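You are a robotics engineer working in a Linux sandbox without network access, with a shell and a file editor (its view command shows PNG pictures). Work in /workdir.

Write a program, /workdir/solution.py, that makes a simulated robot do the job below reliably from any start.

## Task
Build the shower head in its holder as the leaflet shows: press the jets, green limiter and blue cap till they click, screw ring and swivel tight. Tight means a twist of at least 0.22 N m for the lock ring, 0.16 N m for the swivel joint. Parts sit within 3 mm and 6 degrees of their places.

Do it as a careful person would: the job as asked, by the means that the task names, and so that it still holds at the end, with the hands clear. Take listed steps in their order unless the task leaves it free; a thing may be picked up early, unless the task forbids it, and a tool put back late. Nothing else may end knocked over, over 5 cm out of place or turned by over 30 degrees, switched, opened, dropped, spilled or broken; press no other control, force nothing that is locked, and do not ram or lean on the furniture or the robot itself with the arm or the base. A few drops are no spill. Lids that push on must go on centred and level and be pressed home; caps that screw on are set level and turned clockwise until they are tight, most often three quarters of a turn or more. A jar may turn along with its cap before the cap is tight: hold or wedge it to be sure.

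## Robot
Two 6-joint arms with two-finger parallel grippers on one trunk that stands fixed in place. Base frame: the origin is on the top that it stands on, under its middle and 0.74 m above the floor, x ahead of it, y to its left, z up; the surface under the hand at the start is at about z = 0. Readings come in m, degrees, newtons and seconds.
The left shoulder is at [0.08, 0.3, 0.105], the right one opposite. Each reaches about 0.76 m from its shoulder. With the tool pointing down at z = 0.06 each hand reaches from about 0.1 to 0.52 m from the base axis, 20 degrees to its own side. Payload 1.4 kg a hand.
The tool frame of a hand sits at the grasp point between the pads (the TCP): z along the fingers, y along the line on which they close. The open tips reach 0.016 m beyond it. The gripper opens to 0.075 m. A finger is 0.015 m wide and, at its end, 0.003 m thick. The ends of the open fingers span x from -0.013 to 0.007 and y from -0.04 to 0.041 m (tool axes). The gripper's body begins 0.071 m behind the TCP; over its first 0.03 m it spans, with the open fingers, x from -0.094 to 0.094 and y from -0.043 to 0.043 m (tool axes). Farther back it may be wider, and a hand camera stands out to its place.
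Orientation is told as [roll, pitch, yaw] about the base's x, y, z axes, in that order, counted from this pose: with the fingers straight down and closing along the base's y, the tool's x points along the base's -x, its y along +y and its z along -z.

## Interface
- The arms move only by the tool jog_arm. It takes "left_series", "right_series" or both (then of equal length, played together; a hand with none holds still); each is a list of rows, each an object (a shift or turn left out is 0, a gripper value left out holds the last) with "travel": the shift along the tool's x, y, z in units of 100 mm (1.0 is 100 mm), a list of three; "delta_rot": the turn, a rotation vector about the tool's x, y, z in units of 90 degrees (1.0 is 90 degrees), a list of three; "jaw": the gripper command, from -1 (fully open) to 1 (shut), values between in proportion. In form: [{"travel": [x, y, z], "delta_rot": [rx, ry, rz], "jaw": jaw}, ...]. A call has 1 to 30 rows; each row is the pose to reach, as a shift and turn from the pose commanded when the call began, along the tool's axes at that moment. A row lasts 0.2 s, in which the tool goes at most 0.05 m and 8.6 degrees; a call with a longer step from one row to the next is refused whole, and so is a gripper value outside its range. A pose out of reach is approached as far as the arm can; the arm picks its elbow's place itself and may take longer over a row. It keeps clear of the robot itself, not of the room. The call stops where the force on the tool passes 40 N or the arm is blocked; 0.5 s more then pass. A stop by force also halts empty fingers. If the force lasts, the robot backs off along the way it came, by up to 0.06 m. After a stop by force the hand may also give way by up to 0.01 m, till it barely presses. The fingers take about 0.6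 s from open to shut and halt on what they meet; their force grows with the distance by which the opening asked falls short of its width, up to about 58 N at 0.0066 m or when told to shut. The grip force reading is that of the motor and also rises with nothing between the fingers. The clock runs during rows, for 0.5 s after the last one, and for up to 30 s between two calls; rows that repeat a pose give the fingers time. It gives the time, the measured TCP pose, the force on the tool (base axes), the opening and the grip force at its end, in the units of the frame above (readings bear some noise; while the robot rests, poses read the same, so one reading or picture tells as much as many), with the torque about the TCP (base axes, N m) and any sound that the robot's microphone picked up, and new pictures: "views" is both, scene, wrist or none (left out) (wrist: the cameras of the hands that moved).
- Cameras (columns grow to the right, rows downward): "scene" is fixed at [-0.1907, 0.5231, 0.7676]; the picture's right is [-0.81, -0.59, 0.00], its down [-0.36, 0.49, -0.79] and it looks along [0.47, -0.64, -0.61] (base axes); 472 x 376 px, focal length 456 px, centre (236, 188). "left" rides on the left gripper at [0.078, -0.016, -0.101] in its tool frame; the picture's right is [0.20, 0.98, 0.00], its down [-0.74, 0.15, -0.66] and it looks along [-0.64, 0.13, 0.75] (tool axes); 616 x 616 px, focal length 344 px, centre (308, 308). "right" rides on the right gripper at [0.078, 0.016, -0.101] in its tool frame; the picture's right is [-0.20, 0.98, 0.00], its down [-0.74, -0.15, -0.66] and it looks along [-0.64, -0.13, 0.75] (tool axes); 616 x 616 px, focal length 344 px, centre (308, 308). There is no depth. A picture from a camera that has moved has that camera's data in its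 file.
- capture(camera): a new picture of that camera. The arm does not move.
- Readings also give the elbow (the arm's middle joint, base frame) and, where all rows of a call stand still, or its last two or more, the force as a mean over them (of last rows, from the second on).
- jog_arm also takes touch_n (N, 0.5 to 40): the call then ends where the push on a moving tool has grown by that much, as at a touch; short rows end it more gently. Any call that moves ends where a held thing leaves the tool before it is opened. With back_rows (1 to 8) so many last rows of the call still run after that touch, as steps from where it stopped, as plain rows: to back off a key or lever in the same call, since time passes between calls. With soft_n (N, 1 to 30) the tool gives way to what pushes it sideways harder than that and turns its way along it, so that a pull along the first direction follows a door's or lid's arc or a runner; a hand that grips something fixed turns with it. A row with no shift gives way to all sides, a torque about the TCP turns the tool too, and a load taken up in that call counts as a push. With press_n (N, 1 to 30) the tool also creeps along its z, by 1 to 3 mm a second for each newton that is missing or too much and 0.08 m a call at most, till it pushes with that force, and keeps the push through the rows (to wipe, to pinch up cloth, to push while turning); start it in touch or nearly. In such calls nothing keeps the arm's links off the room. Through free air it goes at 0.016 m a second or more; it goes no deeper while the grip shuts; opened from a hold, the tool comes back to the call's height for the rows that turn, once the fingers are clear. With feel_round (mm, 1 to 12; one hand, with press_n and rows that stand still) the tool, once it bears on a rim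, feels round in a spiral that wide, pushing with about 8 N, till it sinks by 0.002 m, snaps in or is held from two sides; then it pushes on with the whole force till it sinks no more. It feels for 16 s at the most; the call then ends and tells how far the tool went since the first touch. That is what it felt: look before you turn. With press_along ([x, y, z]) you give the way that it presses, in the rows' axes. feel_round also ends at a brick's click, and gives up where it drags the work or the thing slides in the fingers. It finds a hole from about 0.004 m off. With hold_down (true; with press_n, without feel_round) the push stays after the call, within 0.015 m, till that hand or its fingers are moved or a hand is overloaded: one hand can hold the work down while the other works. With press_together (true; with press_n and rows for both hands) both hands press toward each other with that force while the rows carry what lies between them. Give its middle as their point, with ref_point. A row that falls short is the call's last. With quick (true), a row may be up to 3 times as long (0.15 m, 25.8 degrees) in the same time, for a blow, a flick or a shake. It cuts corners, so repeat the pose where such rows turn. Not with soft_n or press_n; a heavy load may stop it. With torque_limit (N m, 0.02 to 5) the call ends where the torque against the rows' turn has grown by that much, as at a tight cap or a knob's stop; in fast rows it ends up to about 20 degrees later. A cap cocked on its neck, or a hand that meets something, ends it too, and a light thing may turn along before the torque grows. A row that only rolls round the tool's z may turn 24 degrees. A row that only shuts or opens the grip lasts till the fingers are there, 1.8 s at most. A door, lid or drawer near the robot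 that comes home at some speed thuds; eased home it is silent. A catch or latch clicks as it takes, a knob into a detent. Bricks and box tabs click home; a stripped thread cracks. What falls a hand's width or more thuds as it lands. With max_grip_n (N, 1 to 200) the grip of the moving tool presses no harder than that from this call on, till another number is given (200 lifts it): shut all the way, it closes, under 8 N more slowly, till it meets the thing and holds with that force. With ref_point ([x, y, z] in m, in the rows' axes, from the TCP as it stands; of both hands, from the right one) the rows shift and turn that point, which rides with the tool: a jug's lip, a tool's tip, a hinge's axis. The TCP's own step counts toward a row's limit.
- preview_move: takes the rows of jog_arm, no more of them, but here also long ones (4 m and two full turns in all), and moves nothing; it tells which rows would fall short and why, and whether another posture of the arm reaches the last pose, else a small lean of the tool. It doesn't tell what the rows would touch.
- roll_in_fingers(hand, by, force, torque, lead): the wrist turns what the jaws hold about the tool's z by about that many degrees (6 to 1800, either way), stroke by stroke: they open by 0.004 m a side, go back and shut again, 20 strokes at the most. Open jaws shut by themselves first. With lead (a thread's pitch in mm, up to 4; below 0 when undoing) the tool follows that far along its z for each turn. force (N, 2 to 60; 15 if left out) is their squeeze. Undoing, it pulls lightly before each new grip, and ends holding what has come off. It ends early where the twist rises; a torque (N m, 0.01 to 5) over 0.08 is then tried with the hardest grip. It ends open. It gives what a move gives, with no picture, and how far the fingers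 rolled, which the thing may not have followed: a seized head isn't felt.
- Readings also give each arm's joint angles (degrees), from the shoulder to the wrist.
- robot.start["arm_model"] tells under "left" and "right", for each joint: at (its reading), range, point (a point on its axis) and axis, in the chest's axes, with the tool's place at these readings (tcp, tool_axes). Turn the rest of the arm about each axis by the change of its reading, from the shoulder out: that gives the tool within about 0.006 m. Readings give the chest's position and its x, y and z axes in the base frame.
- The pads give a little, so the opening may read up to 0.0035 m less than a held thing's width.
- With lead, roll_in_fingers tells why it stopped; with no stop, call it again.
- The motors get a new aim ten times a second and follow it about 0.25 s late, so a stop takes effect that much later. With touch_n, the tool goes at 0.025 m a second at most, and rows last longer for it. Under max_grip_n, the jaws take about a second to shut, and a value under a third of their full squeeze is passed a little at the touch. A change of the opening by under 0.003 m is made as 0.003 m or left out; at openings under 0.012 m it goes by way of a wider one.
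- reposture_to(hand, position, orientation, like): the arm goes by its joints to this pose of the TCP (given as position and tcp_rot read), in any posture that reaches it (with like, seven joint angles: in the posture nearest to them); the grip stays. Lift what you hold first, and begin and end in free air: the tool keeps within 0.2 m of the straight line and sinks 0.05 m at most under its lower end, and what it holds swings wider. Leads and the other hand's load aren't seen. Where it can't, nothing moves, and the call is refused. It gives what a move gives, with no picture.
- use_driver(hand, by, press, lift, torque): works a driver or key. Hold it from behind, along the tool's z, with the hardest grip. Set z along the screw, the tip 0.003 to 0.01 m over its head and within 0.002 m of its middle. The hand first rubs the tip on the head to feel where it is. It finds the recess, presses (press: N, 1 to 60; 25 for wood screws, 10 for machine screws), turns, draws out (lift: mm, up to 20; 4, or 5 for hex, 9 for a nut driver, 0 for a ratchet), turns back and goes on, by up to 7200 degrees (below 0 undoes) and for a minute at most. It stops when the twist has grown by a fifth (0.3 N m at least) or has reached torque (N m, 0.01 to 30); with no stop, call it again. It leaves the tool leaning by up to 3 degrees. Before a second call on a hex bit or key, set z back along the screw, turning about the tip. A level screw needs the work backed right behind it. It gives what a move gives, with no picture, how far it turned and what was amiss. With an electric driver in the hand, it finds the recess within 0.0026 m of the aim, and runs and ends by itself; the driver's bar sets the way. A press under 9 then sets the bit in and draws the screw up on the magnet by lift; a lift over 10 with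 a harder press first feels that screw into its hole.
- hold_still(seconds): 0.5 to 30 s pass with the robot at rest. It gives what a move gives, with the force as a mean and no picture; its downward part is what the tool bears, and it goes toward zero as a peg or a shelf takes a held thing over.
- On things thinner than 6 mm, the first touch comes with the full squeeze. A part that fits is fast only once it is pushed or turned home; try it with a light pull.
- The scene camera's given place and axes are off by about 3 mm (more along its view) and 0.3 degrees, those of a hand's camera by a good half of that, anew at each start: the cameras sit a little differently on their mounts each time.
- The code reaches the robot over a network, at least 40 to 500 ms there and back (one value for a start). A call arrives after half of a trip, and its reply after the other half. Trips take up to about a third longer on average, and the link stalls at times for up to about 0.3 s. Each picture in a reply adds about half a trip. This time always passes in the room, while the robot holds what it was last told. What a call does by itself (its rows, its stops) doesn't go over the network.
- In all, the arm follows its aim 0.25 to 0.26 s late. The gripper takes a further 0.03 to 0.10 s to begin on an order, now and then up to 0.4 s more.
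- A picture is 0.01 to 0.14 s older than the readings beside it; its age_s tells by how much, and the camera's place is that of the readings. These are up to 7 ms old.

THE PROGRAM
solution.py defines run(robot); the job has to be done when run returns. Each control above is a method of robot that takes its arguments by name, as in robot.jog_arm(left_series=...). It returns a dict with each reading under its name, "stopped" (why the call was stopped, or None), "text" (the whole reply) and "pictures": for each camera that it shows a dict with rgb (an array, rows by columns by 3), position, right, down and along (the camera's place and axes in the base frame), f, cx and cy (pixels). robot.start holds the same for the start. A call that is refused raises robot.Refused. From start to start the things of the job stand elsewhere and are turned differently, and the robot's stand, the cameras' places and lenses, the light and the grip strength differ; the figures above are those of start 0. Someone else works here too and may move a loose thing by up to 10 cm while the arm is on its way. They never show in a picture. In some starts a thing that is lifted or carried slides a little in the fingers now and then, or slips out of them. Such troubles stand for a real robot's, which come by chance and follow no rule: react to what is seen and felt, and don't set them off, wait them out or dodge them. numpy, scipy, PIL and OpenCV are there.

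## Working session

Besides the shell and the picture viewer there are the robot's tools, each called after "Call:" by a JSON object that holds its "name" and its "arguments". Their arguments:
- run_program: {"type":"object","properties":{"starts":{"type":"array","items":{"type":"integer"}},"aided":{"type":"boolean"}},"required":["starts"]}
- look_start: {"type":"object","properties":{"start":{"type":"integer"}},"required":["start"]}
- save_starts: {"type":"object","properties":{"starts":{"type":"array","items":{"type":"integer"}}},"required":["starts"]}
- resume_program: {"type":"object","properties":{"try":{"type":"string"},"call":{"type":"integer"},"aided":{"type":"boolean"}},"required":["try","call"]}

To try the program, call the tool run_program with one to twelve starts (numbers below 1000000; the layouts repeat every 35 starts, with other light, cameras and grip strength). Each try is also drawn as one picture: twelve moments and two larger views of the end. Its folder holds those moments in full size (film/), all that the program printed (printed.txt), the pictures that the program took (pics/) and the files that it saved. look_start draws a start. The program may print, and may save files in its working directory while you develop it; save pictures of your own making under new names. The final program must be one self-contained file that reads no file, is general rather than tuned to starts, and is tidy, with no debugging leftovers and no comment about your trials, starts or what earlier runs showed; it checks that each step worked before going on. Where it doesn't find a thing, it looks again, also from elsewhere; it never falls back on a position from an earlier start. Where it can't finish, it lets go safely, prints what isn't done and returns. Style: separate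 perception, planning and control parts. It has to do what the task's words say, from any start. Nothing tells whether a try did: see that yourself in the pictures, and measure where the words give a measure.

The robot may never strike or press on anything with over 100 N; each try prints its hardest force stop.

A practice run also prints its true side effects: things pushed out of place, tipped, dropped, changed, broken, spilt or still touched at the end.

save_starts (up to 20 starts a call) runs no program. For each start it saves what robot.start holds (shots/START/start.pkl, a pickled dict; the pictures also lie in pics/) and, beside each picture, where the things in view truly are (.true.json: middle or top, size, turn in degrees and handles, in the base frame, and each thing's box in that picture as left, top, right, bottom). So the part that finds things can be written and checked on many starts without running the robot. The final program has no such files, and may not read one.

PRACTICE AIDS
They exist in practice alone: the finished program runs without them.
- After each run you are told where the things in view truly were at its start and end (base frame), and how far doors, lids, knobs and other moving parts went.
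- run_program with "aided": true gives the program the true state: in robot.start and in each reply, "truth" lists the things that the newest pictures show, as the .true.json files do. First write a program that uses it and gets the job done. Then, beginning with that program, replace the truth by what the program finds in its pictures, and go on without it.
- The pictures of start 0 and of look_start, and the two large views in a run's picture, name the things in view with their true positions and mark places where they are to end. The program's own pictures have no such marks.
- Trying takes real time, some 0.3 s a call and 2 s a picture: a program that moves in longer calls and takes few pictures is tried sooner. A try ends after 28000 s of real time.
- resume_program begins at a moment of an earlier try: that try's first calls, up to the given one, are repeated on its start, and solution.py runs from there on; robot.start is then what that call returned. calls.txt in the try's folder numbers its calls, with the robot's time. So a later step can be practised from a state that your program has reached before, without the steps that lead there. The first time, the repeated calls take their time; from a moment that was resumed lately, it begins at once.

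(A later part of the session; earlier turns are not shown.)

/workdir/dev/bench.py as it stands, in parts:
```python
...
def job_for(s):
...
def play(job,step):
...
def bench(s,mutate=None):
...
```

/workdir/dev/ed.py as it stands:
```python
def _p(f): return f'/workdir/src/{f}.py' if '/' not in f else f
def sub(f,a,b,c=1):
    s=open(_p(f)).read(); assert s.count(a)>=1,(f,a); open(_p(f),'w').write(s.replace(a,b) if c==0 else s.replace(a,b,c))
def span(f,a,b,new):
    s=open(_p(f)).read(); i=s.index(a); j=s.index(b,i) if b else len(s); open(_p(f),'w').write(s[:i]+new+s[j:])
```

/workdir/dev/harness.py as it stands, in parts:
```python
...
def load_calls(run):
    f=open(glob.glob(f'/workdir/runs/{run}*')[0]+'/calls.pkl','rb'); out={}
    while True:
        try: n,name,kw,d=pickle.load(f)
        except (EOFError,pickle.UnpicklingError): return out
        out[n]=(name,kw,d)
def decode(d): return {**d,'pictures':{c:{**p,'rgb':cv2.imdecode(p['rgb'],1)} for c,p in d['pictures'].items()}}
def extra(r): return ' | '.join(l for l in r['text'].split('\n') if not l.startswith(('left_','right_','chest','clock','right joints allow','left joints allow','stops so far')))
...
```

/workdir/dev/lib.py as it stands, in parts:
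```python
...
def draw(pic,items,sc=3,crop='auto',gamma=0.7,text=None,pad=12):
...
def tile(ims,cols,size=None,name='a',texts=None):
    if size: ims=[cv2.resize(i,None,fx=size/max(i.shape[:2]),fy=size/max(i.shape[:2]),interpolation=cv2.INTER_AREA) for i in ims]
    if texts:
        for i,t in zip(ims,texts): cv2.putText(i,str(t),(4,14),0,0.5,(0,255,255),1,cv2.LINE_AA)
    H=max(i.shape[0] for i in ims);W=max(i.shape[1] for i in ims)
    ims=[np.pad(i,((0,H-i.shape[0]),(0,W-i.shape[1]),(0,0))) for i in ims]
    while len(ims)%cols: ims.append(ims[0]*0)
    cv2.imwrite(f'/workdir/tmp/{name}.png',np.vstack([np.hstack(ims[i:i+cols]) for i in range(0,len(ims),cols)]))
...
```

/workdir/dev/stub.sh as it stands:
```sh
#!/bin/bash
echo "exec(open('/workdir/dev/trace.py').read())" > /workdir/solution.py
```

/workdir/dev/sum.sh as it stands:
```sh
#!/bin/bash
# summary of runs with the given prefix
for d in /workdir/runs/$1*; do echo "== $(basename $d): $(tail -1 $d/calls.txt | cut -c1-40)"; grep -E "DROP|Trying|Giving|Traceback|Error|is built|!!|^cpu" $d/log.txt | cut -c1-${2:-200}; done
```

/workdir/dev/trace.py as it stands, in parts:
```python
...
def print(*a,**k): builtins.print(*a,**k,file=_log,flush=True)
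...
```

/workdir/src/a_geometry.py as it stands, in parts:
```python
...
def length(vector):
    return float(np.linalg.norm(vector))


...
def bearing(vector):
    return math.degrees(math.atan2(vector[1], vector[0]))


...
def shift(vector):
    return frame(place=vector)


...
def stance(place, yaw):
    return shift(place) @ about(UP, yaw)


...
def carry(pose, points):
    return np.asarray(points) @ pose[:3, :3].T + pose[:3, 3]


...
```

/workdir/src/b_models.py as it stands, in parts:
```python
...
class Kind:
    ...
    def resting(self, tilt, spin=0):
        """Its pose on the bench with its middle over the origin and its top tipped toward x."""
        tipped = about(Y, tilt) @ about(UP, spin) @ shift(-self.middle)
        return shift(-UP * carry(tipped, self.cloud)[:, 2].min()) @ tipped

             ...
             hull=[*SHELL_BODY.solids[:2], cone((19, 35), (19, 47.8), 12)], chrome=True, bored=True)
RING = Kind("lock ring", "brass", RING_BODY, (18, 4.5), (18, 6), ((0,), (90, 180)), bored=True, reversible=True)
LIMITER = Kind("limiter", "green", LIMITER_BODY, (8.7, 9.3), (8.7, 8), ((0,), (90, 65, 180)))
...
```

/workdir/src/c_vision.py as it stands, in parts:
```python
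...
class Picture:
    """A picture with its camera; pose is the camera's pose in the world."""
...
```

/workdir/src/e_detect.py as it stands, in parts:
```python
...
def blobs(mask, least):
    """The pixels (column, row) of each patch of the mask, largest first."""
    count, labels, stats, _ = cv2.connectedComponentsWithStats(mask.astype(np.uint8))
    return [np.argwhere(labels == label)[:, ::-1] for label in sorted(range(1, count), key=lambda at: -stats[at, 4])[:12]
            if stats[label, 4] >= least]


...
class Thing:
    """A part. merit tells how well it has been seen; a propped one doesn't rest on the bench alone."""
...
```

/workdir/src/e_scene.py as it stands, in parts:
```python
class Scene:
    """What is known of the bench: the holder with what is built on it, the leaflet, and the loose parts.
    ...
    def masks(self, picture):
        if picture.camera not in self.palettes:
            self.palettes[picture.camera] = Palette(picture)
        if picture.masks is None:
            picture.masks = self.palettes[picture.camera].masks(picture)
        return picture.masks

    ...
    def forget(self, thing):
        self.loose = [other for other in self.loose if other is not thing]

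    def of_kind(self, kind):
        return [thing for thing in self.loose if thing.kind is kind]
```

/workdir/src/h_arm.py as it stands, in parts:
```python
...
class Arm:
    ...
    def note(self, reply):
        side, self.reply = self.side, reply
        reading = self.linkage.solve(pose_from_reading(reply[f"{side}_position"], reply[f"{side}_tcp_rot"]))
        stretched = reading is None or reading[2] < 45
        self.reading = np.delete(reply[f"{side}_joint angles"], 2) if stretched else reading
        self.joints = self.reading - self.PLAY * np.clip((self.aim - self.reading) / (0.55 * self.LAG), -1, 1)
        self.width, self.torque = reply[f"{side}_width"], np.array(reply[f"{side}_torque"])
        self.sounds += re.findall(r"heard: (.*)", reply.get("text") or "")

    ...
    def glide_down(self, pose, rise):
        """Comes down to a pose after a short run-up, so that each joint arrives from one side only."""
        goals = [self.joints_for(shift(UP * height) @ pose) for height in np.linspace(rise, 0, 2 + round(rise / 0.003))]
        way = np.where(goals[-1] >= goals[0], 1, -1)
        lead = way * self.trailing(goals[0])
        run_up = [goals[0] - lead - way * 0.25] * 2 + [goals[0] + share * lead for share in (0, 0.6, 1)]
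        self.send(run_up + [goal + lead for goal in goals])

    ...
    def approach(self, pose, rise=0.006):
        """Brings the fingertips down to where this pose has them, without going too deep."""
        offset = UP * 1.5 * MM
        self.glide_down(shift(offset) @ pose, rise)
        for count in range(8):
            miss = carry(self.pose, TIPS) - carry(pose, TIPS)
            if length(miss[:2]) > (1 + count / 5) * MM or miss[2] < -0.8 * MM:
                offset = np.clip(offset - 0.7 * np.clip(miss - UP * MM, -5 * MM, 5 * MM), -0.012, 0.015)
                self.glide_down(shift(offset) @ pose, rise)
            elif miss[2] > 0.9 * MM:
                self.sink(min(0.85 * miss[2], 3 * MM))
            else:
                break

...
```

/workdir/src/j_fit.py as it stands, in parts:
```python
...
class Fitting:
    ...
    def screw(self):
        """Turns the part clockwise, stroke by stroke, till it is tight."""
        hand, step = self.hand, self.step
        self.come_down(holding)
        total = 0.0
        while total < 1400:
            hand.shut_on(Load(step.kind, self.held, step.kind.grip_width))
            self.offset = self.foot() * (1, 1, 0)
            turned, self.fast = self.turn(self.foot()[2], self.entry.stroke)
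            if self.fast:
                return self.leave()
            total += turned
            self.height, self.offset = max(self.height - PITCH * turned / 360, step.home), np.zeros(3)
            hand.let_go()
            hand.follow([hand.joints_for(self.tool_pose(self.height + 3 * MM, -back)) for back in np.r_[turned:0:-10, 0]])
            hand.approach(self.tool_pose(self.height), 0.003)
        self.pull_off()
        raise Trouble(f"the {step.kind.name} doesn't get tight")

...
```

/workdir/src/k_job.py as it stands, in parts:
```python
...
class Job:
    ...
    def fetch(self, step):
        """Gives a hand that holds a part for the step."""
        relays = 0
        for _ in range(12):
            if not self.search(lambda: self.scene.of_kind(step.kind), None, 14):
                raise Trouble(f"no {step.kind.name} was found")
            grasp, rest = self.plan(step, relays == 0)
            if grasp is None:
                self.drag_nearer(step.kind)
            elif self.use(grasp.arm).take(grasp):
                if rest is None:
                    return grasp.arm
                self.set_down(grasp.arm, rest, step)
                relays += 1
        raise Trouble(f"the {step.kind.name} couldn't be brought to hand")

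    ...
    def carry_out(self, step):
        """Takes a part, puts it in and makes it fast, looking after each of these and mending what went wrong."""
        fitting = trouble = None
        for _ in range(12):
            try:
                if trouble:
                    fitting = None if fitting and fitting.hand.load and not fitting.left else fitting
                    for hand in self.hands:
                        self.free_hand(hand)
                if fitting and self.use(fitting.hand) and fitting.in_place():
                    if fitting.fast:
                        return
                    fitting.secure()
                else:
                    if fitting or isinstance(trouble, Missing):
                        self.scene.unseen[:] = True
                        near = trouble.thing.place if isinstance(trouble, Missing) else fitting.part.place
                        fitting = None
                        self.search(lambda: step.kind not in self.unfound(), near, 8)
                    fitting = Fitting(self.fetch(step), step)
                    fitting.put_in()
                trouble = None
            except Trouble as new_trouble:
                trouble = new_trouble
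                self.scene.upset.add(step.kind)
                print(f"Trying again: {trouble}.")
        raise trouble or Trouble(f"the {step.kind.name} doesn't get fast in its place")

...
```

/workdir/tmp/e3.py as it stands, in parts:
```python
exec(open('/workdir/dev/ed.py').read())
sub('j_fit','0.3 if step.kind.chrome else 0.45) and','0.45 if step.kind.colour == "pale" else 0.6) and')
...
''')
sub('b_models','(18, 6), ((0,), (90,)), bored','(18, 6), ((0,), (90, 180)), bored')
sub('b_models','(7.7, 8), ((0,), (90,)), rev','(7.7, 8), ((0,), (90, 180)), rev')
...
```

```bash
cd /workdir; cat tmp/slips.py; grep -B4 -A1 "left the tool" runs/049*/log.txt | cut -c1-190; grep -h -A1 "left the tool" runs/0[0-4]*/log.txt | grep Trying | sort | uniq -c
```

```text
exec(open('/workdir/dev/harness.py').read())
for p in sorted(glob.glob('runs/0[234]*/calls.pkl')):
    run=p.split('/')[1]
    log=open(f'runs/{run}/log.txt').read() if os.path.exists(f'runs/{run}/log.txt') else ''
    if 'left the tool' not in log: continue
    C=load_calls(run); ns=sorted(k for k in C if k==int(k))
    H=[t for t in C[0][2].get('truth',[]) if t['name']=='shower face plate']
    for n in ns:
        d=C[n][2]
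        if 'left the tool' in d['text']:
            side='left' if 'left_series' in C[n][1] else 'right'
            m=n-1; dist=0; last=np.array(d[side+'_position'])
            while m>0:
                e=C[m][2]
                if side+'_width' in e:
                    if e[side+'_grasp_force']<8: break
                    dist+=length(np.array(e[side+'_position'])-last); last=np.array(e[side+'_position']); t0=e['clock']
                m-=1
            print(run,n,f'carried {dist*1e3:.0f} mm, {d["clock"]-t0:.1f} s, z {d[side+"_position"][2]*1e3:.0f}, to holder {length(np.array(d[side+"_position"][:2])-H[0]["centre"][:2])*1e3 if H else -1:.0f}',re.findall(r'the (\w+(?: ring)?) slipped',log))
runs/049_start2/log.txt-#193 search True loc(-42 -216 5)6
runs/049_start2/log.txt-#193 plan lock ring (-42 -216 5) T(-40 -213 6)/180 tilt0 0 by right tilt 0 w 36 ease 51.7 direct
runs/049_start2/log.txt-#200 close_on (-0.6 0.0 21.0) ax(-0.0 -0.0) q0.61/130 w 0.0347
runs/049_start2/log.txt-#201   load (-1.7 -0.0 21.1) ax(3.0 0.2) d(-1.0 -0.0 0.1) 3.1deg q0.67/93 0.83 w 0.0347
runs/049_start2/log.txt:      #202 !! heard: thud | stopped in row 10 (right hand): the held thing left the tool; the commanded pose is now the measured one
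runs/049_start2/log.txt-Trying again: the lock ring slipped out of the fingers.
--
runs/049_start2/log.txt-#331 hover_over REPLAN
runs/049_start2/log.txt-#331 plan lock ring (39 -190 5) T(43 -187 6)/180 tilt0 0 by right tilt 0 w 36 ease 51.2 direct
runs/049_start2/log.txt-#338 close_on (-0.6 0.0 21.2) ax(0.2 -0.0) q0.65/128 w 0.0347
runs/049_start2/log.txt-#339   load (-1.6 -0.0 21.5) ax(2.9 0.1) d(-1.0 -0.0 0.3) 2.7deg q0.69/94 0.83 w 0.0347
runs/049_start2/log.txt:      #340 !! heard: thud | stopped in row 10 (right hand): the held thing left the tool; the commanded pose is now the measured one
runs/049_start2/log.txt-Trying again: the lock ring slipped out of the fingers.
--
runs/049_start3/log.txt-#171 sight_mark holder q0.82/144 guide q0.66/48 mark (-0.3 0.0 -0.3) plate (-0.1 -0.1) -0.1
runs/049_start3/log.txt-#171 in_place shell True fast True h 0.2 q0.78/223 T(1 -5 44)/0
runs/049_start3/log.txt-#171 plan lock ring (-206 -239 6) T(-205 -244 6)/0 tilt0 0 by right tilt 0 w 36 ease 42.3 direct
runs/049_start3/log.txt-#177 close_on (-0.6 -0.0 20.8) ax(0.6 0.0) q0.83/129 w 0.0348
runs/049_start3/log.txt:      #178 !! stopped in row 8 (right hand): the held thing left the tool; the commanded pose is now the measured one
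runs/049_start3/log.txt-Trying again: the lock ring slipped out of the fingers.
      1 Trying again: the jet slipped out of the fingers.
      1 Trying again: the limiter slipped out of the fingers.
      4 Trying again: the lock ring slipped out of the fingers.
      1 Trying again: the spreader slipped out of the fingers.
      4 Trying again: the swivel slipped out of the fingers.
```

```bash
cd /workdir; python3 tmp/slips.py | cut -c1-120; python3 -c "
exec(open('/workdir/dev/harness.py').read())
for run,ns in (('049_start2',[199,200,201,202,337,338,339,340]),('049_start3',[176,177,178])):
    C=load_calls(run)
    for n in ns:
        d=C[n][2]; print(run,n,d['clock'],d['right_position'],d['right_width'],d['right_grasp_force'],d['right_contact_force'],len(C[n][1]['right_series']))
"
```

```text
034_start13 34 carried 38 mm, 1.8 s, z 68, to holder 195 ['jet']
038_start13 273 carried 351 mm, 5.8 s, z 154, to holder 43 ['limiter', 'swivel']
038_start13 349 carried 132 mm, 4.2 s, z 148, to holder 131 ['limiter', 'swivel']
038_start17 289 carried 47 mm, 1.9 s, z 82, to holder 201 ['swivel', 'swivel']
038_start17 310 carried 46 mm, 1.9 s, z 108, to holder 191 ['swivel', 'swivel']
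041_start12 156 carried 129 mm, 4.5 s, z 108, to holder 189 ['lock ring']
041_start28 149 carried 229 mm, 5.4 s, z 140, to holder 104 ['spreader']
041_start32 299 carried 130 mm, 5.0 s, z 150, to holder 223 ['swivel']
049_start2 202 carried 201 mm, 6.2 s, z 146, to holder 96 ['lock ring', 'lock ring', 'lock ring', 'limiter', 'limiter', 
049_start2 340 carried 192 mm, 6.0 s, z 141, to holder 86 ['lock ring', 'lock ring', 'lock ring', 'limiter', 'limiter', 
049_start3 178 carried 50 mm, 2.3 s, z 72, to holder 316 ['lock ring', 'lock ring', 'lock ring']Traceback (most recent call last):
  File "<string>", line 6, in <module>
    d=C[n][2]; print(run,n,d['clock'],d['right_position'],d['right_width'],d['right_grasp_force'],d['right_contact_force'],len(C[n][1]['right_series']))
                           ~^^^^^^^^^
KeyError: 'clock'
```

```bash
cd /workdir; python3 -c "
exec(open('/workdir/dev/harness.py').read())
for run,ns in (('049_start2',[200,201,202,338,339,340]),('049_start3',[177,178]),('041_start12',[154,155,156]),('041_start32',[297,298,299]),('041_start28',[147,148,149]),('038_start17',[288,289,309,310])):
    C=load_calls(run)
    for n in ns:
        d=C[n][2]
        if 'clock' not in d: continue
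        s='left' if 'left_series' in C[n][1] else 'right'
        print(run,n,d['clock'],d[s+'_position'],d[s+'_width'],d[s+'_grasp_force'],d[s+'_contact_force'],len(C[n][1][s+'_series']),extra(d)[:50])
"
```

```text
049_start2 200 501.9 [0.2677, -0.427, 0.0191] 0.0347 57.6 [-0.4, 1.0, 2.4] 2 
049_start2 201 504.2 [0.2671, -0.4246, 0.0672] 0.0347 56.5 [0.3, -1.0, -2.2] 8 
049_start2 202 508.1 [0.318, -0.3036, 0.1463] 0.0 43.9 [0.4, -0.8, -0.7] 10 heard: thud | stopped in row 10 (right hand): the 
049_start2 338 920.7 [0.3513, -0.4016, 0.0187] 0.0347 56.9 [1.7, 0.7, 2.3] 2 
049_start2 339 923.0 [0.3501, -0.4011, 0.0677] 0.0347 57.1 [0.3, 0.2, -1.4] 8 
049_start2 340 926.7 [0.3586, -0.2785, 0.1409] 0.0 35.4 [1.8, 0.7, 0.0] 18 heard: thud | stopped in row 10 (right hand): the 
049_start3 177 420.6 [0.1594, -0.3519, 0.0225] 0.0348 52.7 [-0.7, 0.4, 2.4] 2 
049_start3 178 422.9 [0.159, -0.3519, 0.0721] 0.0 37.5 [-0.2, -0.2, -1.0] 8 stopped in row 8 (right hand): the held thing left
041_start12 154 339.1 [0.2141, -0.4155, 0.0197] 0.0341 58.6 [0.2, -0.1, 2.4] 2 
041_start12 155 341.4 [0.2148, -0.4127, 0.069] 0.0341 59.0 [0.6, -0.7, -2.0] 8 
041_start12 156 343.6 [0.2743, -0.3765, 0.1078] 0.0 40.1 [-0.9, -0.4, -0.7] 16 stopped in row 5 (right hand): the held thing left
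041_start32 297 714.5 [0.3496, -0.3925, 0.0608] 0.0291 59.8 [0.6, 0.6, 2.6] 2 
041_start32 298 716.8 [0.3514, -0.3931, 0.105] 0.0291 60.0 [0.5, 0.9, -2.9] 8 
041_start32 299 719.5 [0.3883, -0.3296, 0.1496] 0.0 46.1 [-1.9, 0.8, -1.9] 16 stopped in row 4 (right hand): the held thing left
041_start28 147 327.7 [0.1683, 0.0422, 0.0238] 0.0286 59.1 [0.5, 1.3, 2.9] 2 
041_start28 148 329.9 [0.1705, 0.04, 0.0722] 0.0286 58.7 [-0.2, 0.2, -1.1] 8 
041_start28 149 333.1 [0.3088, -0.0537, 0.1398] 0.0 45.4 [-0.9, -0.1, -1.5] 12 stopped in row 7 (right hand): the held thing left
038_start17 288 619.6 [0.3381, -0.3064, 0.0355] 0.027 56.9 [0.1, 0.6, 1.8] 2 
038_start17 289 621.5 [0.3386, -0.3081, 0.0824] 0.0 44.3 [0.9, 1.4, -0.2] 8 stopped in row 8 (right hand): the held thing left
038_start17 309 668.2 [0.3647, -0.2966, 0.0614] 0.0288 56.8 [-0.5, -0.6, 1.9] 2 
038_start17 310 670.1 [0.3641, -0.2991, 0.1076] 0.0 38.7 [-0.7, 0.3, -2.0] 8 stopped in row 7 (right hand): the held thing left
```

```bash
cd /workdir; grep -vE "sight_mark|  load|turn " runs/049_start2/log.txt | cut -c1-170 | awk '/^#470 DROP/,/^#812/' | head -70
```

```text
#470 DROP limiter from (51 -42 122) -> (131 -36 9)/90
Trying again: the limiter slipped out of the fingers.
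#475 in_place limiter False fast False h 1.0 q0.55/44 
#475 search True lim(129 -40 9)10
#475 plan limiter (129 -40 9) T(131 -36 9)/90 tilt0 90 by right tilt 54 w 17 ease 17.4 relay to 0 [3s]
      #498 !! stopped in row 1 (right hand): the force on the tool passed its limit at 40 N (the readings are from after the stop); the commanded pose is now the measured
#498 close_on (9.1 0.0 29.5) ax(-46.3 -0.0) q0.47/68 w 0.0183
Trying again: the limiter slipped out of the fingers.
#501 search True lim(127 -46 8)20
#501 plan limiter (127 -46 8) T(129 -41 8)/66 tilt0 65 by right tilt 54 w 17 ease 22.8 relay to 0
#511 close_on (13.6 -0.0 24.5) ax(-46.9 0.0) q0.41/67 w 0.016
#518 put_down (38 -189 1) now lim(32 -186 8)36/0 T(35 -183 8)/0
#518 plan limiter (32 -186 8) T(35 -183 8)/0 tilt0 0 by right tilt 10 w 17 ease 51.1 direct
#525 close_on (2.5 -0.0 26.6) ax(-9.3 0.0) q0.87/68 w 0.016
#528 line_up yaw 0 stroke 0 ease 26.3
#531 enter (-1.0 0.5 -1.6) (0.9 0.8 -6.3)
#531 lower (0.9 0.8 -1.3)
#535 push True F [0.6, 0.4, 15.7] (0.7 -0.4 -2.2)
#539 in_place limiter True fast True h -0.4 q0.88/55 T(2 3 96)/0
#539 plan swivel (-166 -270 16) T(-163 -266 16)/92 tilt0 92 by right tilt -54 w 30 ease 21.9 relay to 0
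#545 close_on (-38.4 -0.0 42.3) ax(46.5 0.0) q0.61/170 w 0.0293
#551 put_down (-140 -370 0) now swi(-142 -371 28)26/0 T(-140 -370 27)/0
#551 plan swivel (-142 -371 28) T(-140 -370 27)/0 tilt0 0 by right tilt 10 w 30 ease 56.3 direct
#558 close_on (8.1 -0.0 55.5) ax(-9.1 0.0) q0.41/184 w 0.0289
#563 DROP swivel from (13 -30 127) -> (-69 -225 27)/180
Trying again: the swivel slipped out of the fingers.
#568 in_place swivel False fast False h 5.0 q0.97/89 
#569 search True swi(-72 -227 27)14
#569 plan swivel (-72 -227 27) T(-69 -225 27)/180 tilt0 180 by right tilt -138 w 32 ease 26.5 relay to 92 [5s]
#579 close_on (-8.2 -0.0 1.0) ax(37.5 0.0) q0.43/221 w 0.0312
#585 put_down (-7 -257 17) now swi(-19 -274 16)25/92 T(-16 -273 16)/93
#585 plan swivel (-19 -274 16) T(-16 -273 16)/93 tilt0 92 by right tilt 54 w 30 ease 20.9 relay to 0
#593 close_on (37.6 0.0 42.4) ax(-45.9 -0.0) q0.57/219 w 0.0285
#599 put_down (-20 -280 0) now swi(-17 -282 27)10/0 T(-12 -281 27)/0
#599 plan swivel (-17 -282 27) T(-12 -281 27)/0 tilt0 0 by right tilt 10 w 30 ease 56.3 direct
#607 close_on (7.0 -0.0 54.9) ax(-9.1 0.0) q0.45/186 w 0.0289
#610 line_up yaw 60 stroke 120 ease 31.1
#612 enter (-0.9 0.6 -7.8)
#619 in_place swivel True fast False h 5.3 q0.64/181 T(2 4 116)/0
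#624 come_down tilt 10 stroke 120 q0.69/184 mark (0.1 0.2 0.1)
#692 in_place swivel True fast True h 0.6 q0.64/184 T(2 4 111)/0
#692 plan filter (-132 34 11) T(-131 36 11)/0 tilt0 0 by right tilt 10 w 15 ease 47.9 direct
#699 close_on (2.3 -0.0 29.9) ax(-9.8 0.0) q0.85/82 w 0.014
      #702 !! heard: thud
#704 DROP filter from (-16 14 162) -> (-207 86 8)/90
Trying again: the filter slipped out of the fingers.
#709 in_place filter False fast True h 0.0 q0.90/55 
#718 search True fil(-208 83 8)15 [9s]
#718 plan filter (-208 83 8) T(-207 86 8)/90 tilt0 90 by right tilt 0 w 21 ease 25.4 relay to 90 [3s]
#728 close_on (0.8 -10.5 13.6) ax(-0.8 57.3) q0.66/74 w 0.0199
#734 put_down (-162 207 8) now fil(-172 197 8)31/90 T(-171 199 8)/90
#734 plan filter (-172 197 8) T(-171 199 8)/90 tilt0 90 by right tilt -66 w 15 ease 22.3 relay to 16
#743 close_on (-18.8 0.0 21.5) ax(52.4 -0.0) q0.81/81 w 0.014
#749 put_down (-169 197 2) now fil(-171 198 11)10/0 T(-171 204 11)/0
#749 plan filter (-171 198 11) T(-171 204 11)/0 tilt0 0 by right tilt 10 w 15 ease 47.7 direct [3s]
#759 close_on (3.1 0.0 30.5) ax(-9.9 -0.0) q0.83/82 w 0.014
      #762 !! heard: thud
#764 DROP filter from (-21 76 174) -> (68 282 8)/90
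Trying again: the filter slipped out of the fingers.
#768 in_place filter False fast True h 0.0 q0.87/61 
#768 search True fil(67 279 7)9
#768 plan filter (67 279 7) T(68 282 8)/90 tilt0 90 by left tilt 54 w 15 ease 17.8 relay to 0
#776 close_on (16.8 0.0 26.2) ax(-46.9 -0.0) q0.76/72 w 0.014
#782 put_down (-170 200 0) now fil(-167 197 10)42/0 T(-168 201 11)/0
#782 plan filter (-167 197 10) T(-168 201 11)/0 tilt0 0 by right tilt 10 w 15 ease 47.7 direct [3s]
#790 close_on (4.3 -0.0 30.0) ax(-9.9 0.0) q0.86/82 w 0.014
#793 line_up yaw 0 stroke 0 ease 22.5
#795 enter (0.3 0.8 -7.4)
#800 in_place filter True fast True h -0.6 q0.94/51 T(2 4 137)/0
#800 plan cap (-76 189 9) T(-75 191 9)/0 tilt0 0 by right tilt 10 w 36 ease 44.5 direct [3s]
```

```bash
cd /workdir; python3 -c "
exec(open('/workdir/dev/harness.py').read())
C=load_calls('049_start2'); ims=[]
for n in C:
    if (692<n<699 or 718<n<728 or 734<n<743 or 768<n<776):
        for c,data in decode(C[n][2])['pictures'].items():
            if c=='scene': continue
            p=Picture(data,c); t=np.log(p.rgb+.02); m=(t[...,0]-t[...,1]>.55); b=blobs(m,100)
            if b:
                x,y=b[0].mean(0).astype(int); ims.append(draw(p,[],sc=2.5,crop=(max(x-45,0),max(y-45,0),x+45,y+45),text=str(n)))
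tile(ims[:15],5)
for n in (498,497,496,495,494,493,492,491,490):
    d=C[n][2]; print(n,d['right_position'],d['right_width'],d['right_grasp_force'],d['right_contact_force'],len(C[n][1].get('right_series',[]))) if 'clock' in d else 0
"
```

```text
498 [0.4308, -0.2324, 0.0227] 0.0183 2.1 [3.4, -1.0, 1.8] 2
496 [0.4329, -0.2306, 0.024] 0.0328 0.0 [4.4, -0.2, 15.0] 2
495 [0.4329, -0.2307, 0.0242] 0.0328 0.0 [4.0, 0.7, 13.2] 2
494 [0.4328, -0.2308, 0.0245] 0.0328 0.1 [5.1, 0.9, 12.4] 9
493 [0.4332, -0.2306, 0.0237] 0.0328 0.1 [2.8, -0.4, 11.0] 9
492 [0.4334, -0.2306, 0.0235] 0.0328 0.1 [3.9, 1.0, 11.4] 9
491 [0.4336, -0.2307, 0.0231] 0.0328 0.1 [4.2, 0.4, 10.8] 9
490 [0.4332, -0.2311, 0.023] 0.0328 0.0 [1.7, -1.4, 9.9] 9
```

View /workdir/tmp/a.png

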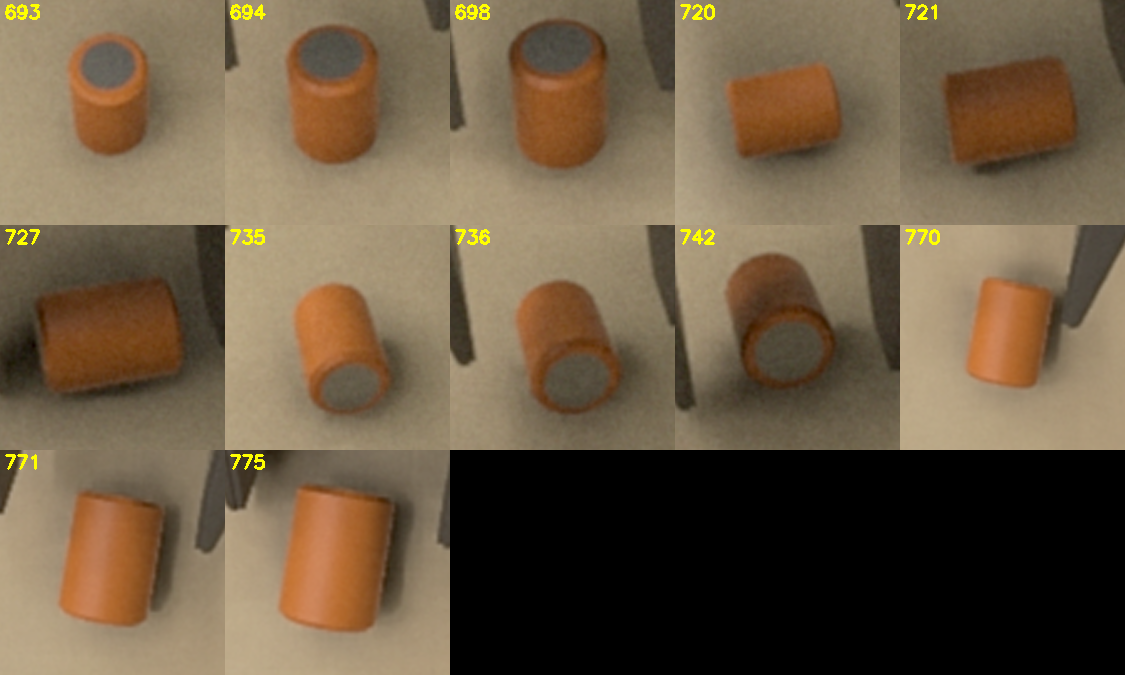

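```bash
cd /workdir; python3 -c "
exec(open('/workdir/dev/harness.py').read())
C=load_calls('049_start2'); ims=[]
for n in C:
    if (704<n<720 or 728<n<735 or 764<n<770 or 776<n<782):
        for c,data in decode(C[n][2])['pictures'].items():
            if c=='scene': continue
            p=Picture(data,c); t=np.log(p.rgb+.02); m=(t[...,0]-t[...,1]>.62)&(t[...,1]-t[...,2]<1.1); b=blobs(m,60)
            if b:
                x,y=b[0].mean(0).astype(int); ims.append(draw(p,[],sc=3,crop=(max(x-30,0),max(y-30,0),x+30,y+30),text=str(n)))
tile(ims[:18],6)
F=[]
for run in ('047_start11','047_start46','047_start69','047_start8','049_start2','049_start3','049_start4','049_start5'):
    C=load_calls(run); last={}; f=[]
    for n in sorted(C):
        name,kw,d=C[n]
        if name!='jog_arm' or 'clock' not in d: continue
        s='left' if 'left_series' in kw else 'right'; jaw=kw[s+'_series'][-1]['jaw']
        if jaw==1 and s in last and last[s][0]<1 and d[s+'_width']>.008: f.append((last[s][1],n))
        last[s]=(jaw,d[s+'_contact_force'][2])
    print(run,len(f),np.median([x for x,_ in f]),sorted(f)[-6:])
"
```

```text
047_start11 69 1.0 [(1.9, 754), (2.0, 707), (2.3, 674), (2.5, 355), (2.5, 682), (2.9, 650)]
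047_start46 70 0.9 [(1.7, 260), (1.8, 216), (1.8, 809), (1.9, 710), (2.0, 663), (2.5, 679)]
047_start69 54 0.75 [(1.5, 329), (1.6, 439), (1.6, 454), (1.8, 292), (1.8, 576), (2.1, 652)]
047_start8 31 0.9 [(1.6, 302), (1.7, 344), (1.8, 108), (1.8, 163), (1.8, 191), (2.0, 393)]
049_start2 60 0.8 [(1.9, 154), (1.9, 354), (2.0, 200), (2.1, 776), (2.2, 545), (15.0, 498)]
049_start3 54 0.9 [(1.5, 270), (1.5, 319), (1.8, 284), (1.8, 493), (2.0, 419), (2.3, 108)]
049_start4 53 0.8 [(1.5, 332), (1.5, 447), (1.6, 102), (1.7, 398), (1.9, 576), (2.0, 407)]
049_start5 21 0.9 [(1.3, 118), (1.4, 47), (1.5, 132), (1.5, 184), (1.5, 255), (1.9, 149)]
```

View /workdir/tmp/a.png

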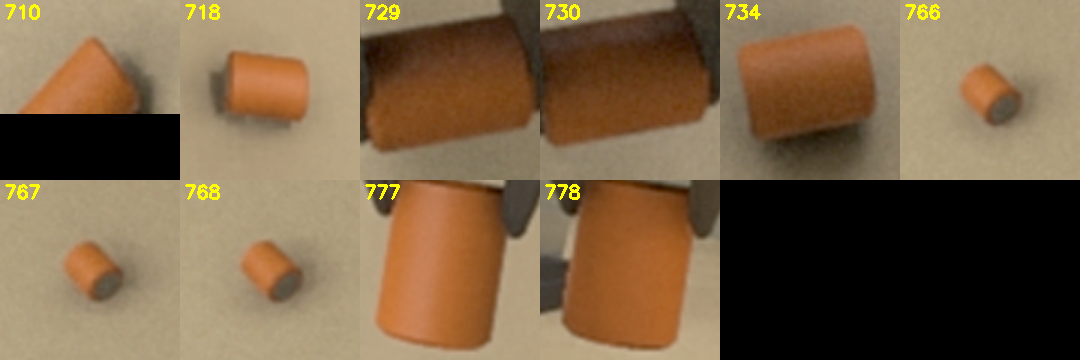

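```bash
cd /workdir; python3 -c "
exec(open('/workdir/dev/harness.py').read())
C=load_calls('049_start2')
for n in (718,735,742,766,768,770,775):
    d=C[n][2]; T=[t for t in d['truth'] if t['name']=='grit filter']
    for c,p in d['pictures'].items():
        for t in T: print(n,c,{k:t[k] for k in t if k not in('box','name')}, 'bearing to cam',round(bearing(np.array(p['position'])-t['centre'])))
"
```

```text
718 left {'centre': [0.102, -0.125, 0.008], 'size': [0.016, 0.016, 0.021], 'yaw': -95.0, 'tilt': 90, 'foot_top_z': [-0.001, 0.017]} bearing to cam 69
735 right {'centre': [0.138, -0.012, 0.008], 'size': [0.016, 0.016, 0.021], 'yaw': -49.0, 'tilt': 90, 'foot_top_z': [0.0, 0.016]} bearing to cam -152
742 right {'centre': [0.138, -0.012, 0.008], 'size': [0.016, 0.016, 0.021], 'yaw': -49.0, 'tilt': 90, 'foot_top_z': [0.0, 0.016]} bearing to cam -152
766 right {'centre': [0.377, 0.07, 0.008], 'size': [0.016, 0.016, 0.021], 'yaw': 156.0, 'tilt': 90, 'foot_top_z': [-0.002, 0.018]} bearing to cam -126
768 right {'centre': [0.377, 0.07, 0.008], 'size': [0.016, 0.016, 0.021], 'yaw': 156.0, 'tilt': 90, 'foot_top_z': [-0.002, 0.018]} bearing to cam -130
770 left {'centre': [0.377, 0.07, 0.008], 'size': [0.016, 0.016, 0.021], 'yaw': 156.0, 'tilt': 90, 'foot_top_z': [-0.002, 0.018]} bearing to cam 17
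775 left {'centre': [0.377, 0.07, 0.008], 'size': [0.016, 0.016, 0.021], 'yaw': 156.0, 'tilt': 90, 'foot_top_z': [-0.002, 0.018]} bearing to cam 7
```

```bash
cd /workdir; cat > solution.py <<'E'
def run(robot):
    robot.reposture_to(hand="left", position=[0.44,0.135,0.07], orientation=[0,0,-135])
    robot.capture(camera="left")
E
```

```text
(no output)
```

Call:
{"name": "resume_program", "arguments": {"try": "runs/049_start2", "call": 770, "aided": true}}

```text
start 2: the program ran to its end; ended at 2033 s after 2 calls; force stops 1, the hardest at 40 N; side effects: none; picture: runs/050_start2/film.png
truly, at the start (base frame, m): water spreader middle [0.357, -0.038, 0.007], turned -156.0 degrees; back shell middle [0.265, -0.424, 0.024], turned -91.0 degrees; jet insert middle [0.41, 0.159, 0.01], turned -34.0 degrees; jet insert middle [0.249, 0.055, 0.01], turned 94.0 degrees; jet insert middle [0.143, -0.239, 0.01], turned 173.0 degrees; jet insert middle [0.317, 0.063, 0.01], turned -159.0 degrees; swivel joint middle [0.144, -0.477, 0.016], turned -178.0 degrees; dust cap middle [0.234, -0.02, 0.009], turned 103.0 degrees; shower face plate middle [0.31, -0.208, 0.053], turned -90.0 degrees; leaflet middle [0.599, -0.227, 0.133], turned -91.0 degrees
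truly, at the end (base frame, m): back shell middle [0.31, -0.208, 0.044], turned -1.0 degrees; grit filter middle [0.377, 0.07, 0.008], turned 156.0 degrees; swivel joint middle [0.31, -0.208, 0.111], turned 55.0 degrees; dust cap middle [0.234, -0.02, 0.009], turned 103.0 degrees; leaflet middle [0.599, -0.227, 0.133], turned -91.0 degrees
```

```bash
cd /workdir; dev/stub.sh; ls runs/050_start2/pics | tail -4; python3 -c "
import cv2,glob
f=sorted(glob.glob('/workdir/runs/050_start2/pics/*left.png'))[-1]; im=cv2.imread(f)[::-1,::-1]; cv2.imwrite('/workdir/tmp/a.png',cv2.resize(im[220:420,208:408],None,fx=2.5,fy=2.5,interpolation=cv2.INTER_CUBIC))"
```

```text
834_left.json
834_left.png
836_left.json
836_left.png
```

View /workdir/tmp/a.png

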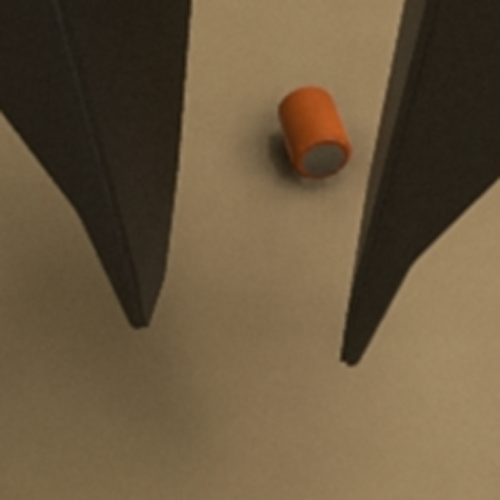

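```bash
cd /workdir; cat > tmp/e4.py <<'E'
exec(open('/workdir/dev/ed.py').read())
sub('b_models','(18, 4.5), (18, 6),','(18, 4.5), (18, 1.5),')
sub('j_fit','''        total = 0.0
        while total < 1400:''','''        to_go = (self.height - step.home) / PITCH * 360 + 450
        while to_go > 0:''')
sub('j_fit','            total += turned\n','            to_go -= turned\n')
sub('h_arm','''        self.width, self.torque = reply[f"{side}_width"], np.array(reply[f"{side}_torque"])''','''        self.width, self.force, self.torque = (reply[f"{side}_{name}"] for name in ("width", "contact_force", "torque"))''')
sub('h_arm','''        """Brings the fingertips down to where this pose has them, without going too deep."""''','''        """Brings the fingertips down to where this pose has them, or to just over what they meet before."""''')
sub('h_arm','''            miss = carry(self.pose, TIPS) - carry(pose, TIPS)
            if length(miss[:2])''','''            miss = carry(self.pose, TIPS) - carry(pose, TIPS)
            if self.force[2] > 5.5 and miss[2] > -0.8 * MM:
                pose, offset = shift(UP * (miss[2] + 1.2 * MM)) @ pose, UP * 1.5 * MM
                self.glide_down(shift(offset) @ pose, rise)
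            elif length(miss[:2])''')
sub('k_job','''        relays = 0
        for _ in range(12):''','''        relays = 0
        for _ in range(16):''')
sub('k_job','''        fitting = trouble = None
        for _ in range(12):''','''        fitting = trouble = None
        for _ in range(20):''')
E
python3 tmp/e4.py; cat > tmp/flip.py <<'E'
import sys; sys.argv=['x']
exec(open('/workdir/dev/bench.py').read().split("if __name__")[0])
for s in (0,1,8):
  for idx,kind,tilts in ((6,RING,(180,90)),(10,CAP,(180,90)),(7,LIMITER,(180,90,65)),(8,SWIVEL,(180,))):
    for tilt in tilts:
        job=job_for(s); S=job.scene
        for step in STEPS[:idx]:
            for t in S.of_kind(step.kind)[:1]: S.forget(t)
            S.built.append(Thing(step.kind,S.holder@shift(step.spot+UP*step.home)))
        t=S.of_kind(kind)[0]; t.pose=stance(t.place*(1,1,0),40)@kind.resting(tilt); t0=time.time()
        try: r=play(job,STEPS[idx])
        except Trouble as e: r='FAIL '+str(e)
        print(s,kind.name,tilt,r,f'{time.time()-t0:.0f}s',flush=True)
E
OMP_NUM_THREADS=1 python3 tmp/flip.py
```

```text
0 lock ring 180 r-138/25>90 r66/23>16 r0/52 11s
0 lock ring 90 r15e/24>90 r66/23>16 r0/52 12s
0 cap 180 r-138/25>90 r66/23>16 r10/45 13s
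0 cap 90 r108/25>90 r66/21>16 r10/45 12s
0 limiter 180 r-150/25>106 r66/21>16 r10/51 8s
0 limiter 90 r66/22>16 r10/51 5s
0 limiter 65 r54/25>0 r10/51 5sTraceback (most recent call last):
  File "/workdir/tmp/flip.py", line 10, in <module>
    t=S.of_kind(kind)[0]; t.pose=stance(t.place*(1,1,0),40)@kind.resting(tilt); t0=time.time()
      ~~~~~~~~~~~~~~~^^^
IndexError: list index out of range
```

```bash
cd /workdir; echo '{"range":[50,140],"lock ring":2,"swivel":2,"cap":1}' > dev/inject.json
```

```text
(no output)
```

Call:
{"name": "run_program", "arguments": {"starts": [3,4,6,7], "aided": true}}

```text
start 3: the program ran to its end; ended at 1570 s after 656 calls; force stops 0; side effects: none; picture: runs/051_start3/film.png
truly, at the start (base frame, m): water spreader middle [0.411, 0.146, 0.007], turned -79.0 degrees; back shell middle [0.41, -0.331, 0.024], turned -108.0 degrees; grit filter middle [0.478, -0.132, 0.011], turned -86.0 degrees; jet insert middle [0.355, 0.258, 0.01], turned -164.0 degrees; jet insert middle [0.213, 0.064, 0.01], turned -4.0 degrees; jet insert middle [0.22, 0.169, 0.01], turned -46.0 degrees; jet insert middle [0.268, 0.045, 0.01], turned -104.0 degrees; lock ring middle [0.154, -0.348, 0.006], turned 66.0 degrees; flow limiter middle [0.24, -0.136, 0.008], turned 118.0 degrees; swivel joint middle [0.379, -0.467, 0.016], turned 53.0 degrees; dust cap middle [0.35, 0.049, 0.009], turned -33.0 degrees; shower face plate middle [0.36, -0.108, 0.053], turned -90.0 degrees; leaflet middle [0.64, -0.061, 0.133], turned -85.0 degrees
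truly, at the end (base frame, m): back shell middle [0.36, -0.108, 0.044], turned -91.0 degrees; lock ring middle [0.36, -0.108, 0.074], turned -22.0 degrees; flow limiter middle [0.36, -0.108, 0.096], turned 99.0 degrees; swivel joint middle [0.36, -0.108, 0.111], turned 130.0 degrees; dust cap middle [0.36, -0.108, 0.142], turned -60.0 degrees

start 4: the program ran to its end; ended at 2011 s after 745 calls; force stops 0; side effects: sh collar was dropped, not set down; sh swivel was dropped, not set down; picture: runs/051_start4/film.png
truly, at the start (base frame, m): water spreader middle [0.411, 0.074, 0.007], turned 126.0 degrees; back shell middle [0.457, -0.364, 0.024], turned -93.0 degrees; grit filter middle [0.468, 0.199, 0.011], turned -50.0 degrees; jet insert middle [0.224, -0.067, 0.01], turned 88.0 degrees; jet insert middle [0.396, 0.252, 0.01], turned -147.0 degrees; jet insert middle [0.295, 0.015, 0.01], turned -66.0 degrees; jet insert middle [0.236, 0.247, 0.01], turned -9.0 degrees; lock ring middle [0.18, -0.347, 0.006], turned 173.0 degrees; flow limiter middle [0.223, -0.14, 0.008], turned 116.0 degrees; swivel joint middle [0.345, -0.261, 0.016], turned -119.0 degrees; dust cap middle [0.373, 0.185, 0.009], turned -99.0 degrees; shower face plate middle [0.36, -0.108, 0.053], turned -90.0 degrees; leaflet middle [0.637, -0.131, 0.133], turned -91.0 degrees
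truly, at the end (base frame, m): back shell middle [0.36, -0.109, 0.044], turned -91.0 degrees; grit filter middle [0.359, -0.109, 0.137], turned -127.0 degrees; lock ring middle [0.36, -0.108, 0.074], turned 99.0 degrees; swivel joint middle [0.36, -0.108, 0.111], turned -170.0 degrees; dust cap middle [0.038, -0.053, 0.009], turned -25.0 degrees

start 6: the program ran to its end; ended at 3221 s after 1172 calls; force stops 0; side effects: none; picture: runs/051_start6/film.png
truly, at the start (base frame, m): water spreader middle [0.319, 0.165, 0.007], turned 153.0 degrees; back shell middle [0.432, -0.339, 0.024], turned -97.0 degrees; grit filter middle [0.401, 0.081, 0.011], turned -84.0 degrees; jet insert middle [0.21, 0.133, 0.01], turned -22.0 degrees; jet insert middle [0.513, 0.093, 0.01], turned -75.0 degrees; jet insert middle [0.244, -0.089, 0.01], turned -153.0 degrees; jet insert middle [0.427, 0.252, 0.01], turned 0.0 degrees; lock ring middle [0.166, -0.074, 0.006], turned 104.0 degrees; flow limiter middle [0.266, -0.214, 0.008], turned 55.0 degrees; swivel joint middle [0.176, -0.216, 0.016], turned -104.0 degrees; dust cap middle [0.243, 0.268, 0.009], turned -65.0 degrees; shower face plate middle [0.36, -0.108, 0.053], turned -90.0 degrees; leaflet middle [0.633, -0.192, 0.133], turned -86.0 degrees
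truly, at the end (base frame, m): back shell middle [0.361, -0.108, 0.044], turned -91.0 degrees; grit filter middle [0.361, -0.108, 0.137], turned -112.0 degrees; lock ring middle [0.36, -0.108, 0.074], turned 91.0 degrees; swivel joint middle [0.36, -0.108, 0.111], turned 56.0 degrees; dust cap middle [0.189, -0.03, 0.009], turned 135.0 degrees

start 7: the program ran to its end; ended at 1795 s after 536 calls; force stops 0; side effects: none; picture: runs/051_start7/film.png
truly, at the start (base frame, m): water spreader middle [0.397, 0.203, 0.007], turned -4.0 degrees; back shell middle [0.514, -0.26, 0.024], turned 8.0 degrees; grit filter middle [0.486, 0.322, 0.011], turned -23.0 degrees; jet insert middle [0.442, 0.122, 0.01], turned 147.0 degrees; jet insert middle [0.077, 0.121, 0.01], turned -126.0 degrees; jet insert middle [0.227, -0.052, 0.01], turned -26.0 degrees; jet insert middle [0.136, -0.001, 0.01], turned 34.0 degrees; lock ring middle [0.246, 0.014, 0.006], turned -176.0 degrees; flow limiter middle [0.221, -0.368, 0.008], turned -71.0 degrees; swivel joint middle [0.251, -0.167, 0.016], turned -61.0 degrees; dust cap middle [0.227, 0.342, 0.009], turned 96.0 degrees; shower face plate middle [0.36, -0.008, 0.053], turned -90.0 degrees; leaflet middle [0.632, 0.069, 0.133], turned -85.0 degrees
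truly, at the end (base frame, m): back shell middle [0.36, -0.008, 0.044], turned 90.0 degrees; grit filter middle [0.486, 0.322, 0.011], turned -23.0 degrees; lock ring middle [-0.005, 0.062, 0.017], turned 169.0 degrees; flow limiter middle [0.221, -0.368, 0.008], turned -71.0 degrees; swivel joint middle [0.251, -0.167, 0.016], turned -61.0 degrees; dust cap middle [0.227, 0.342, 0.009], turned 96.0 degrees
```

```bash
cd /workdir; dev/sum.sh 051 150 | grep -v "slipped out\|heard: thud$" | uniq -c | cut -c5-
```

```text
  1 == 051_start3: 656 1569.8 s jog_arm
  1 #178 DROP lock ring from (-12 -98 119) -> (80 -203 6)/0
  1 #198 DROP lock ring from (46 -64 122) -> (118 -142 6)/180
  1 Trying again: the lock ring doesn't get tight.
  1 #442 DROP swivel from (21 -59 139) -> (-1 -145 16)/92
  1 #473 DROP swivel from (19 -68 128) -> (22 -175 16)/92
  1 #631 DROP cap from (4 118 105) -> (13 179 9)/0
  1 The shower head is built.
  1 cpu 300
  1 == 051_start4: 745 2010.8 s jog_arm
  1 #175 DROP lock ring from (-51 -146 115) -> (-49 -147 17)/90
  1 #205 DROP lock ring from (34 -132 139) -> (33 -120 6)/180
  1 Trying again: the lock ring doesn't get tight.
  1 #425 DROP swivel from (25 -98 131) -> (188 -290 16)/93
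  1 #472 DROP swivel from (32 -99 130) -> (151 -391 16)/93
  1 Trying again: the filter can't be put in as it is held.
  1 #684 DROP cap from (-66 57 166) -> (-322 55 9)/180
 19 Trying again: no cap lies where it can be taken.
  1 Giving up: no cap lies where it can be taken. Not done: cap.
  1 cpu 610
  1 == 051_start6: 1172 3220.6 s jog_arm
  1       #172 !! stopped in row 6 (right hand): the held thing left the tool; the commanded pose is now the measured one
  1 #184 DROP lock ring from (-57 27 124) -> (-202 109 6)/0
  1 #200 DROP lock ring from (-90 81 110) -> (-98 104 6)/0
  1 #354 DROP swivel from (-41 32 129) -> (-159 196 16)/93
  1 Trying again: the swivel isn't where it was seen.
  1 #390 DROP swivel from (-90 67 105) -> (-65 219 16)/93
  1 Trying again: the swivel isn't where it was seen.
  1 #576 DROP cap from (-55 55 176) -> (-281 127 9)/180
 13 Trying again: the cap doesn't go in.
  1       #993 !! stopped in row 5 (right hand): the held thing left the tool; the commanded pose is now the measured one
  5 Trying again: the cap doesn't go in.
  1 Giving up: the cap doesn't go in. Not done: cap.
  1 cpu 372
  1 == 051_start7: 536 1794.9 s jog_arm
  1 #166 DROP lock ring from (-53 17 119) -> (-365 68 17)/90
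 19 Trying again: no lock ring was found.
  1 Giving up: no lock ring was found. Not done: lock ring, limiter, swivel, filter, cap.
  1 cpu 596
```

```bash
cd /workdir; grep -vE "sight_mark|  load|turn " runs/051_start6/log.txt | cut -c1-170 | awk '/^#576 DROP/,/^#640/' | head -12; cat > tmp/blobpics.py <<'E'
exec(open('/workdir/dev/harness.py').read())
def blobpics(specs,colour,half=45,sc=2.2,cols=5):
    ims=[]
    for run,lo,hi in specs:
        C=load_calls(run); S=Scene()
        for c in ('left','right'): S.masks(Picture(decode(C[0][2])['pictures'][c],c))
        for n in C:
            if lo<=n<=hi:
                for c,data in decode(C[n][2])['pictures'].items():
                    if c=='scene': continue
                    p=Picture(data,c); b=blobs(S.masks(p)[colour],100)
                    if b:
                        x,y=b[0].mean(0).astype(int); h=max(half,int(np.ptp(b[0],axis=0).max()*.65)); im=draw(p,[],sc=sc,crop=(max(x-h,0),max(y-h,0),x+h,y+h),gamma=.5); ims.append(cv2.putText(cv2.resize(im,(200,200)),str(n),(4,18),0,.6,(0,255,255),2))
    tile(ims,cols)
E
python3 -c "
exec(open('/workdir/tmp/blobpics.py').read())
blobpics([('051_start6',563,571),('051_start6',580,592)],'blue')"
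```

```text
#576 DROP cap from (-55 55 176) -> (-281 127 9)/180
Trying again: the cap slipped out of the fingers.
#581 in_place cap False fast False h 1.0 q0.23/93 
#582 search True cap(-281 131 9)17
#582 plan cap (-281 131 9) T(-281 127 9)/180 tilt0 0 by right tilt -24 w 36 ease 21.3 relay to 0 [5s]
#590 close_on (-6.5 0.0 21.9) ax(23.6 -0.0) q0.92/97 w 0.0348
#596 put_down (-200 80 0) now cap(-203 76 9)60/0 
#596 plan cap (-203 76 9)  tilt0 0 by right tilt 20 w 36 ease 44.1 direct
#602 close_on (3.7 -0.0 23.1) ax(-19.4 0.0) q0.92/79 w 0.0345
#605 line_up yaw -3 stroke 0 ease 21.9
#623 enter (0.9 -0.3 7.7) (0.9 0.0 7.6) (0.6 1.0 7.4) (1.0 0.6 7.4) (0.7 1.0 7.6) (0.9 0.9 7.6) (0.8 1.0 7.3) (0.3 0.9 7.6) (0.6 0.8 7.1) (1.2 0.2 7.4) (1.5 0.4 7.5) (1.3
Trying again: the cap doesn't go in.
```

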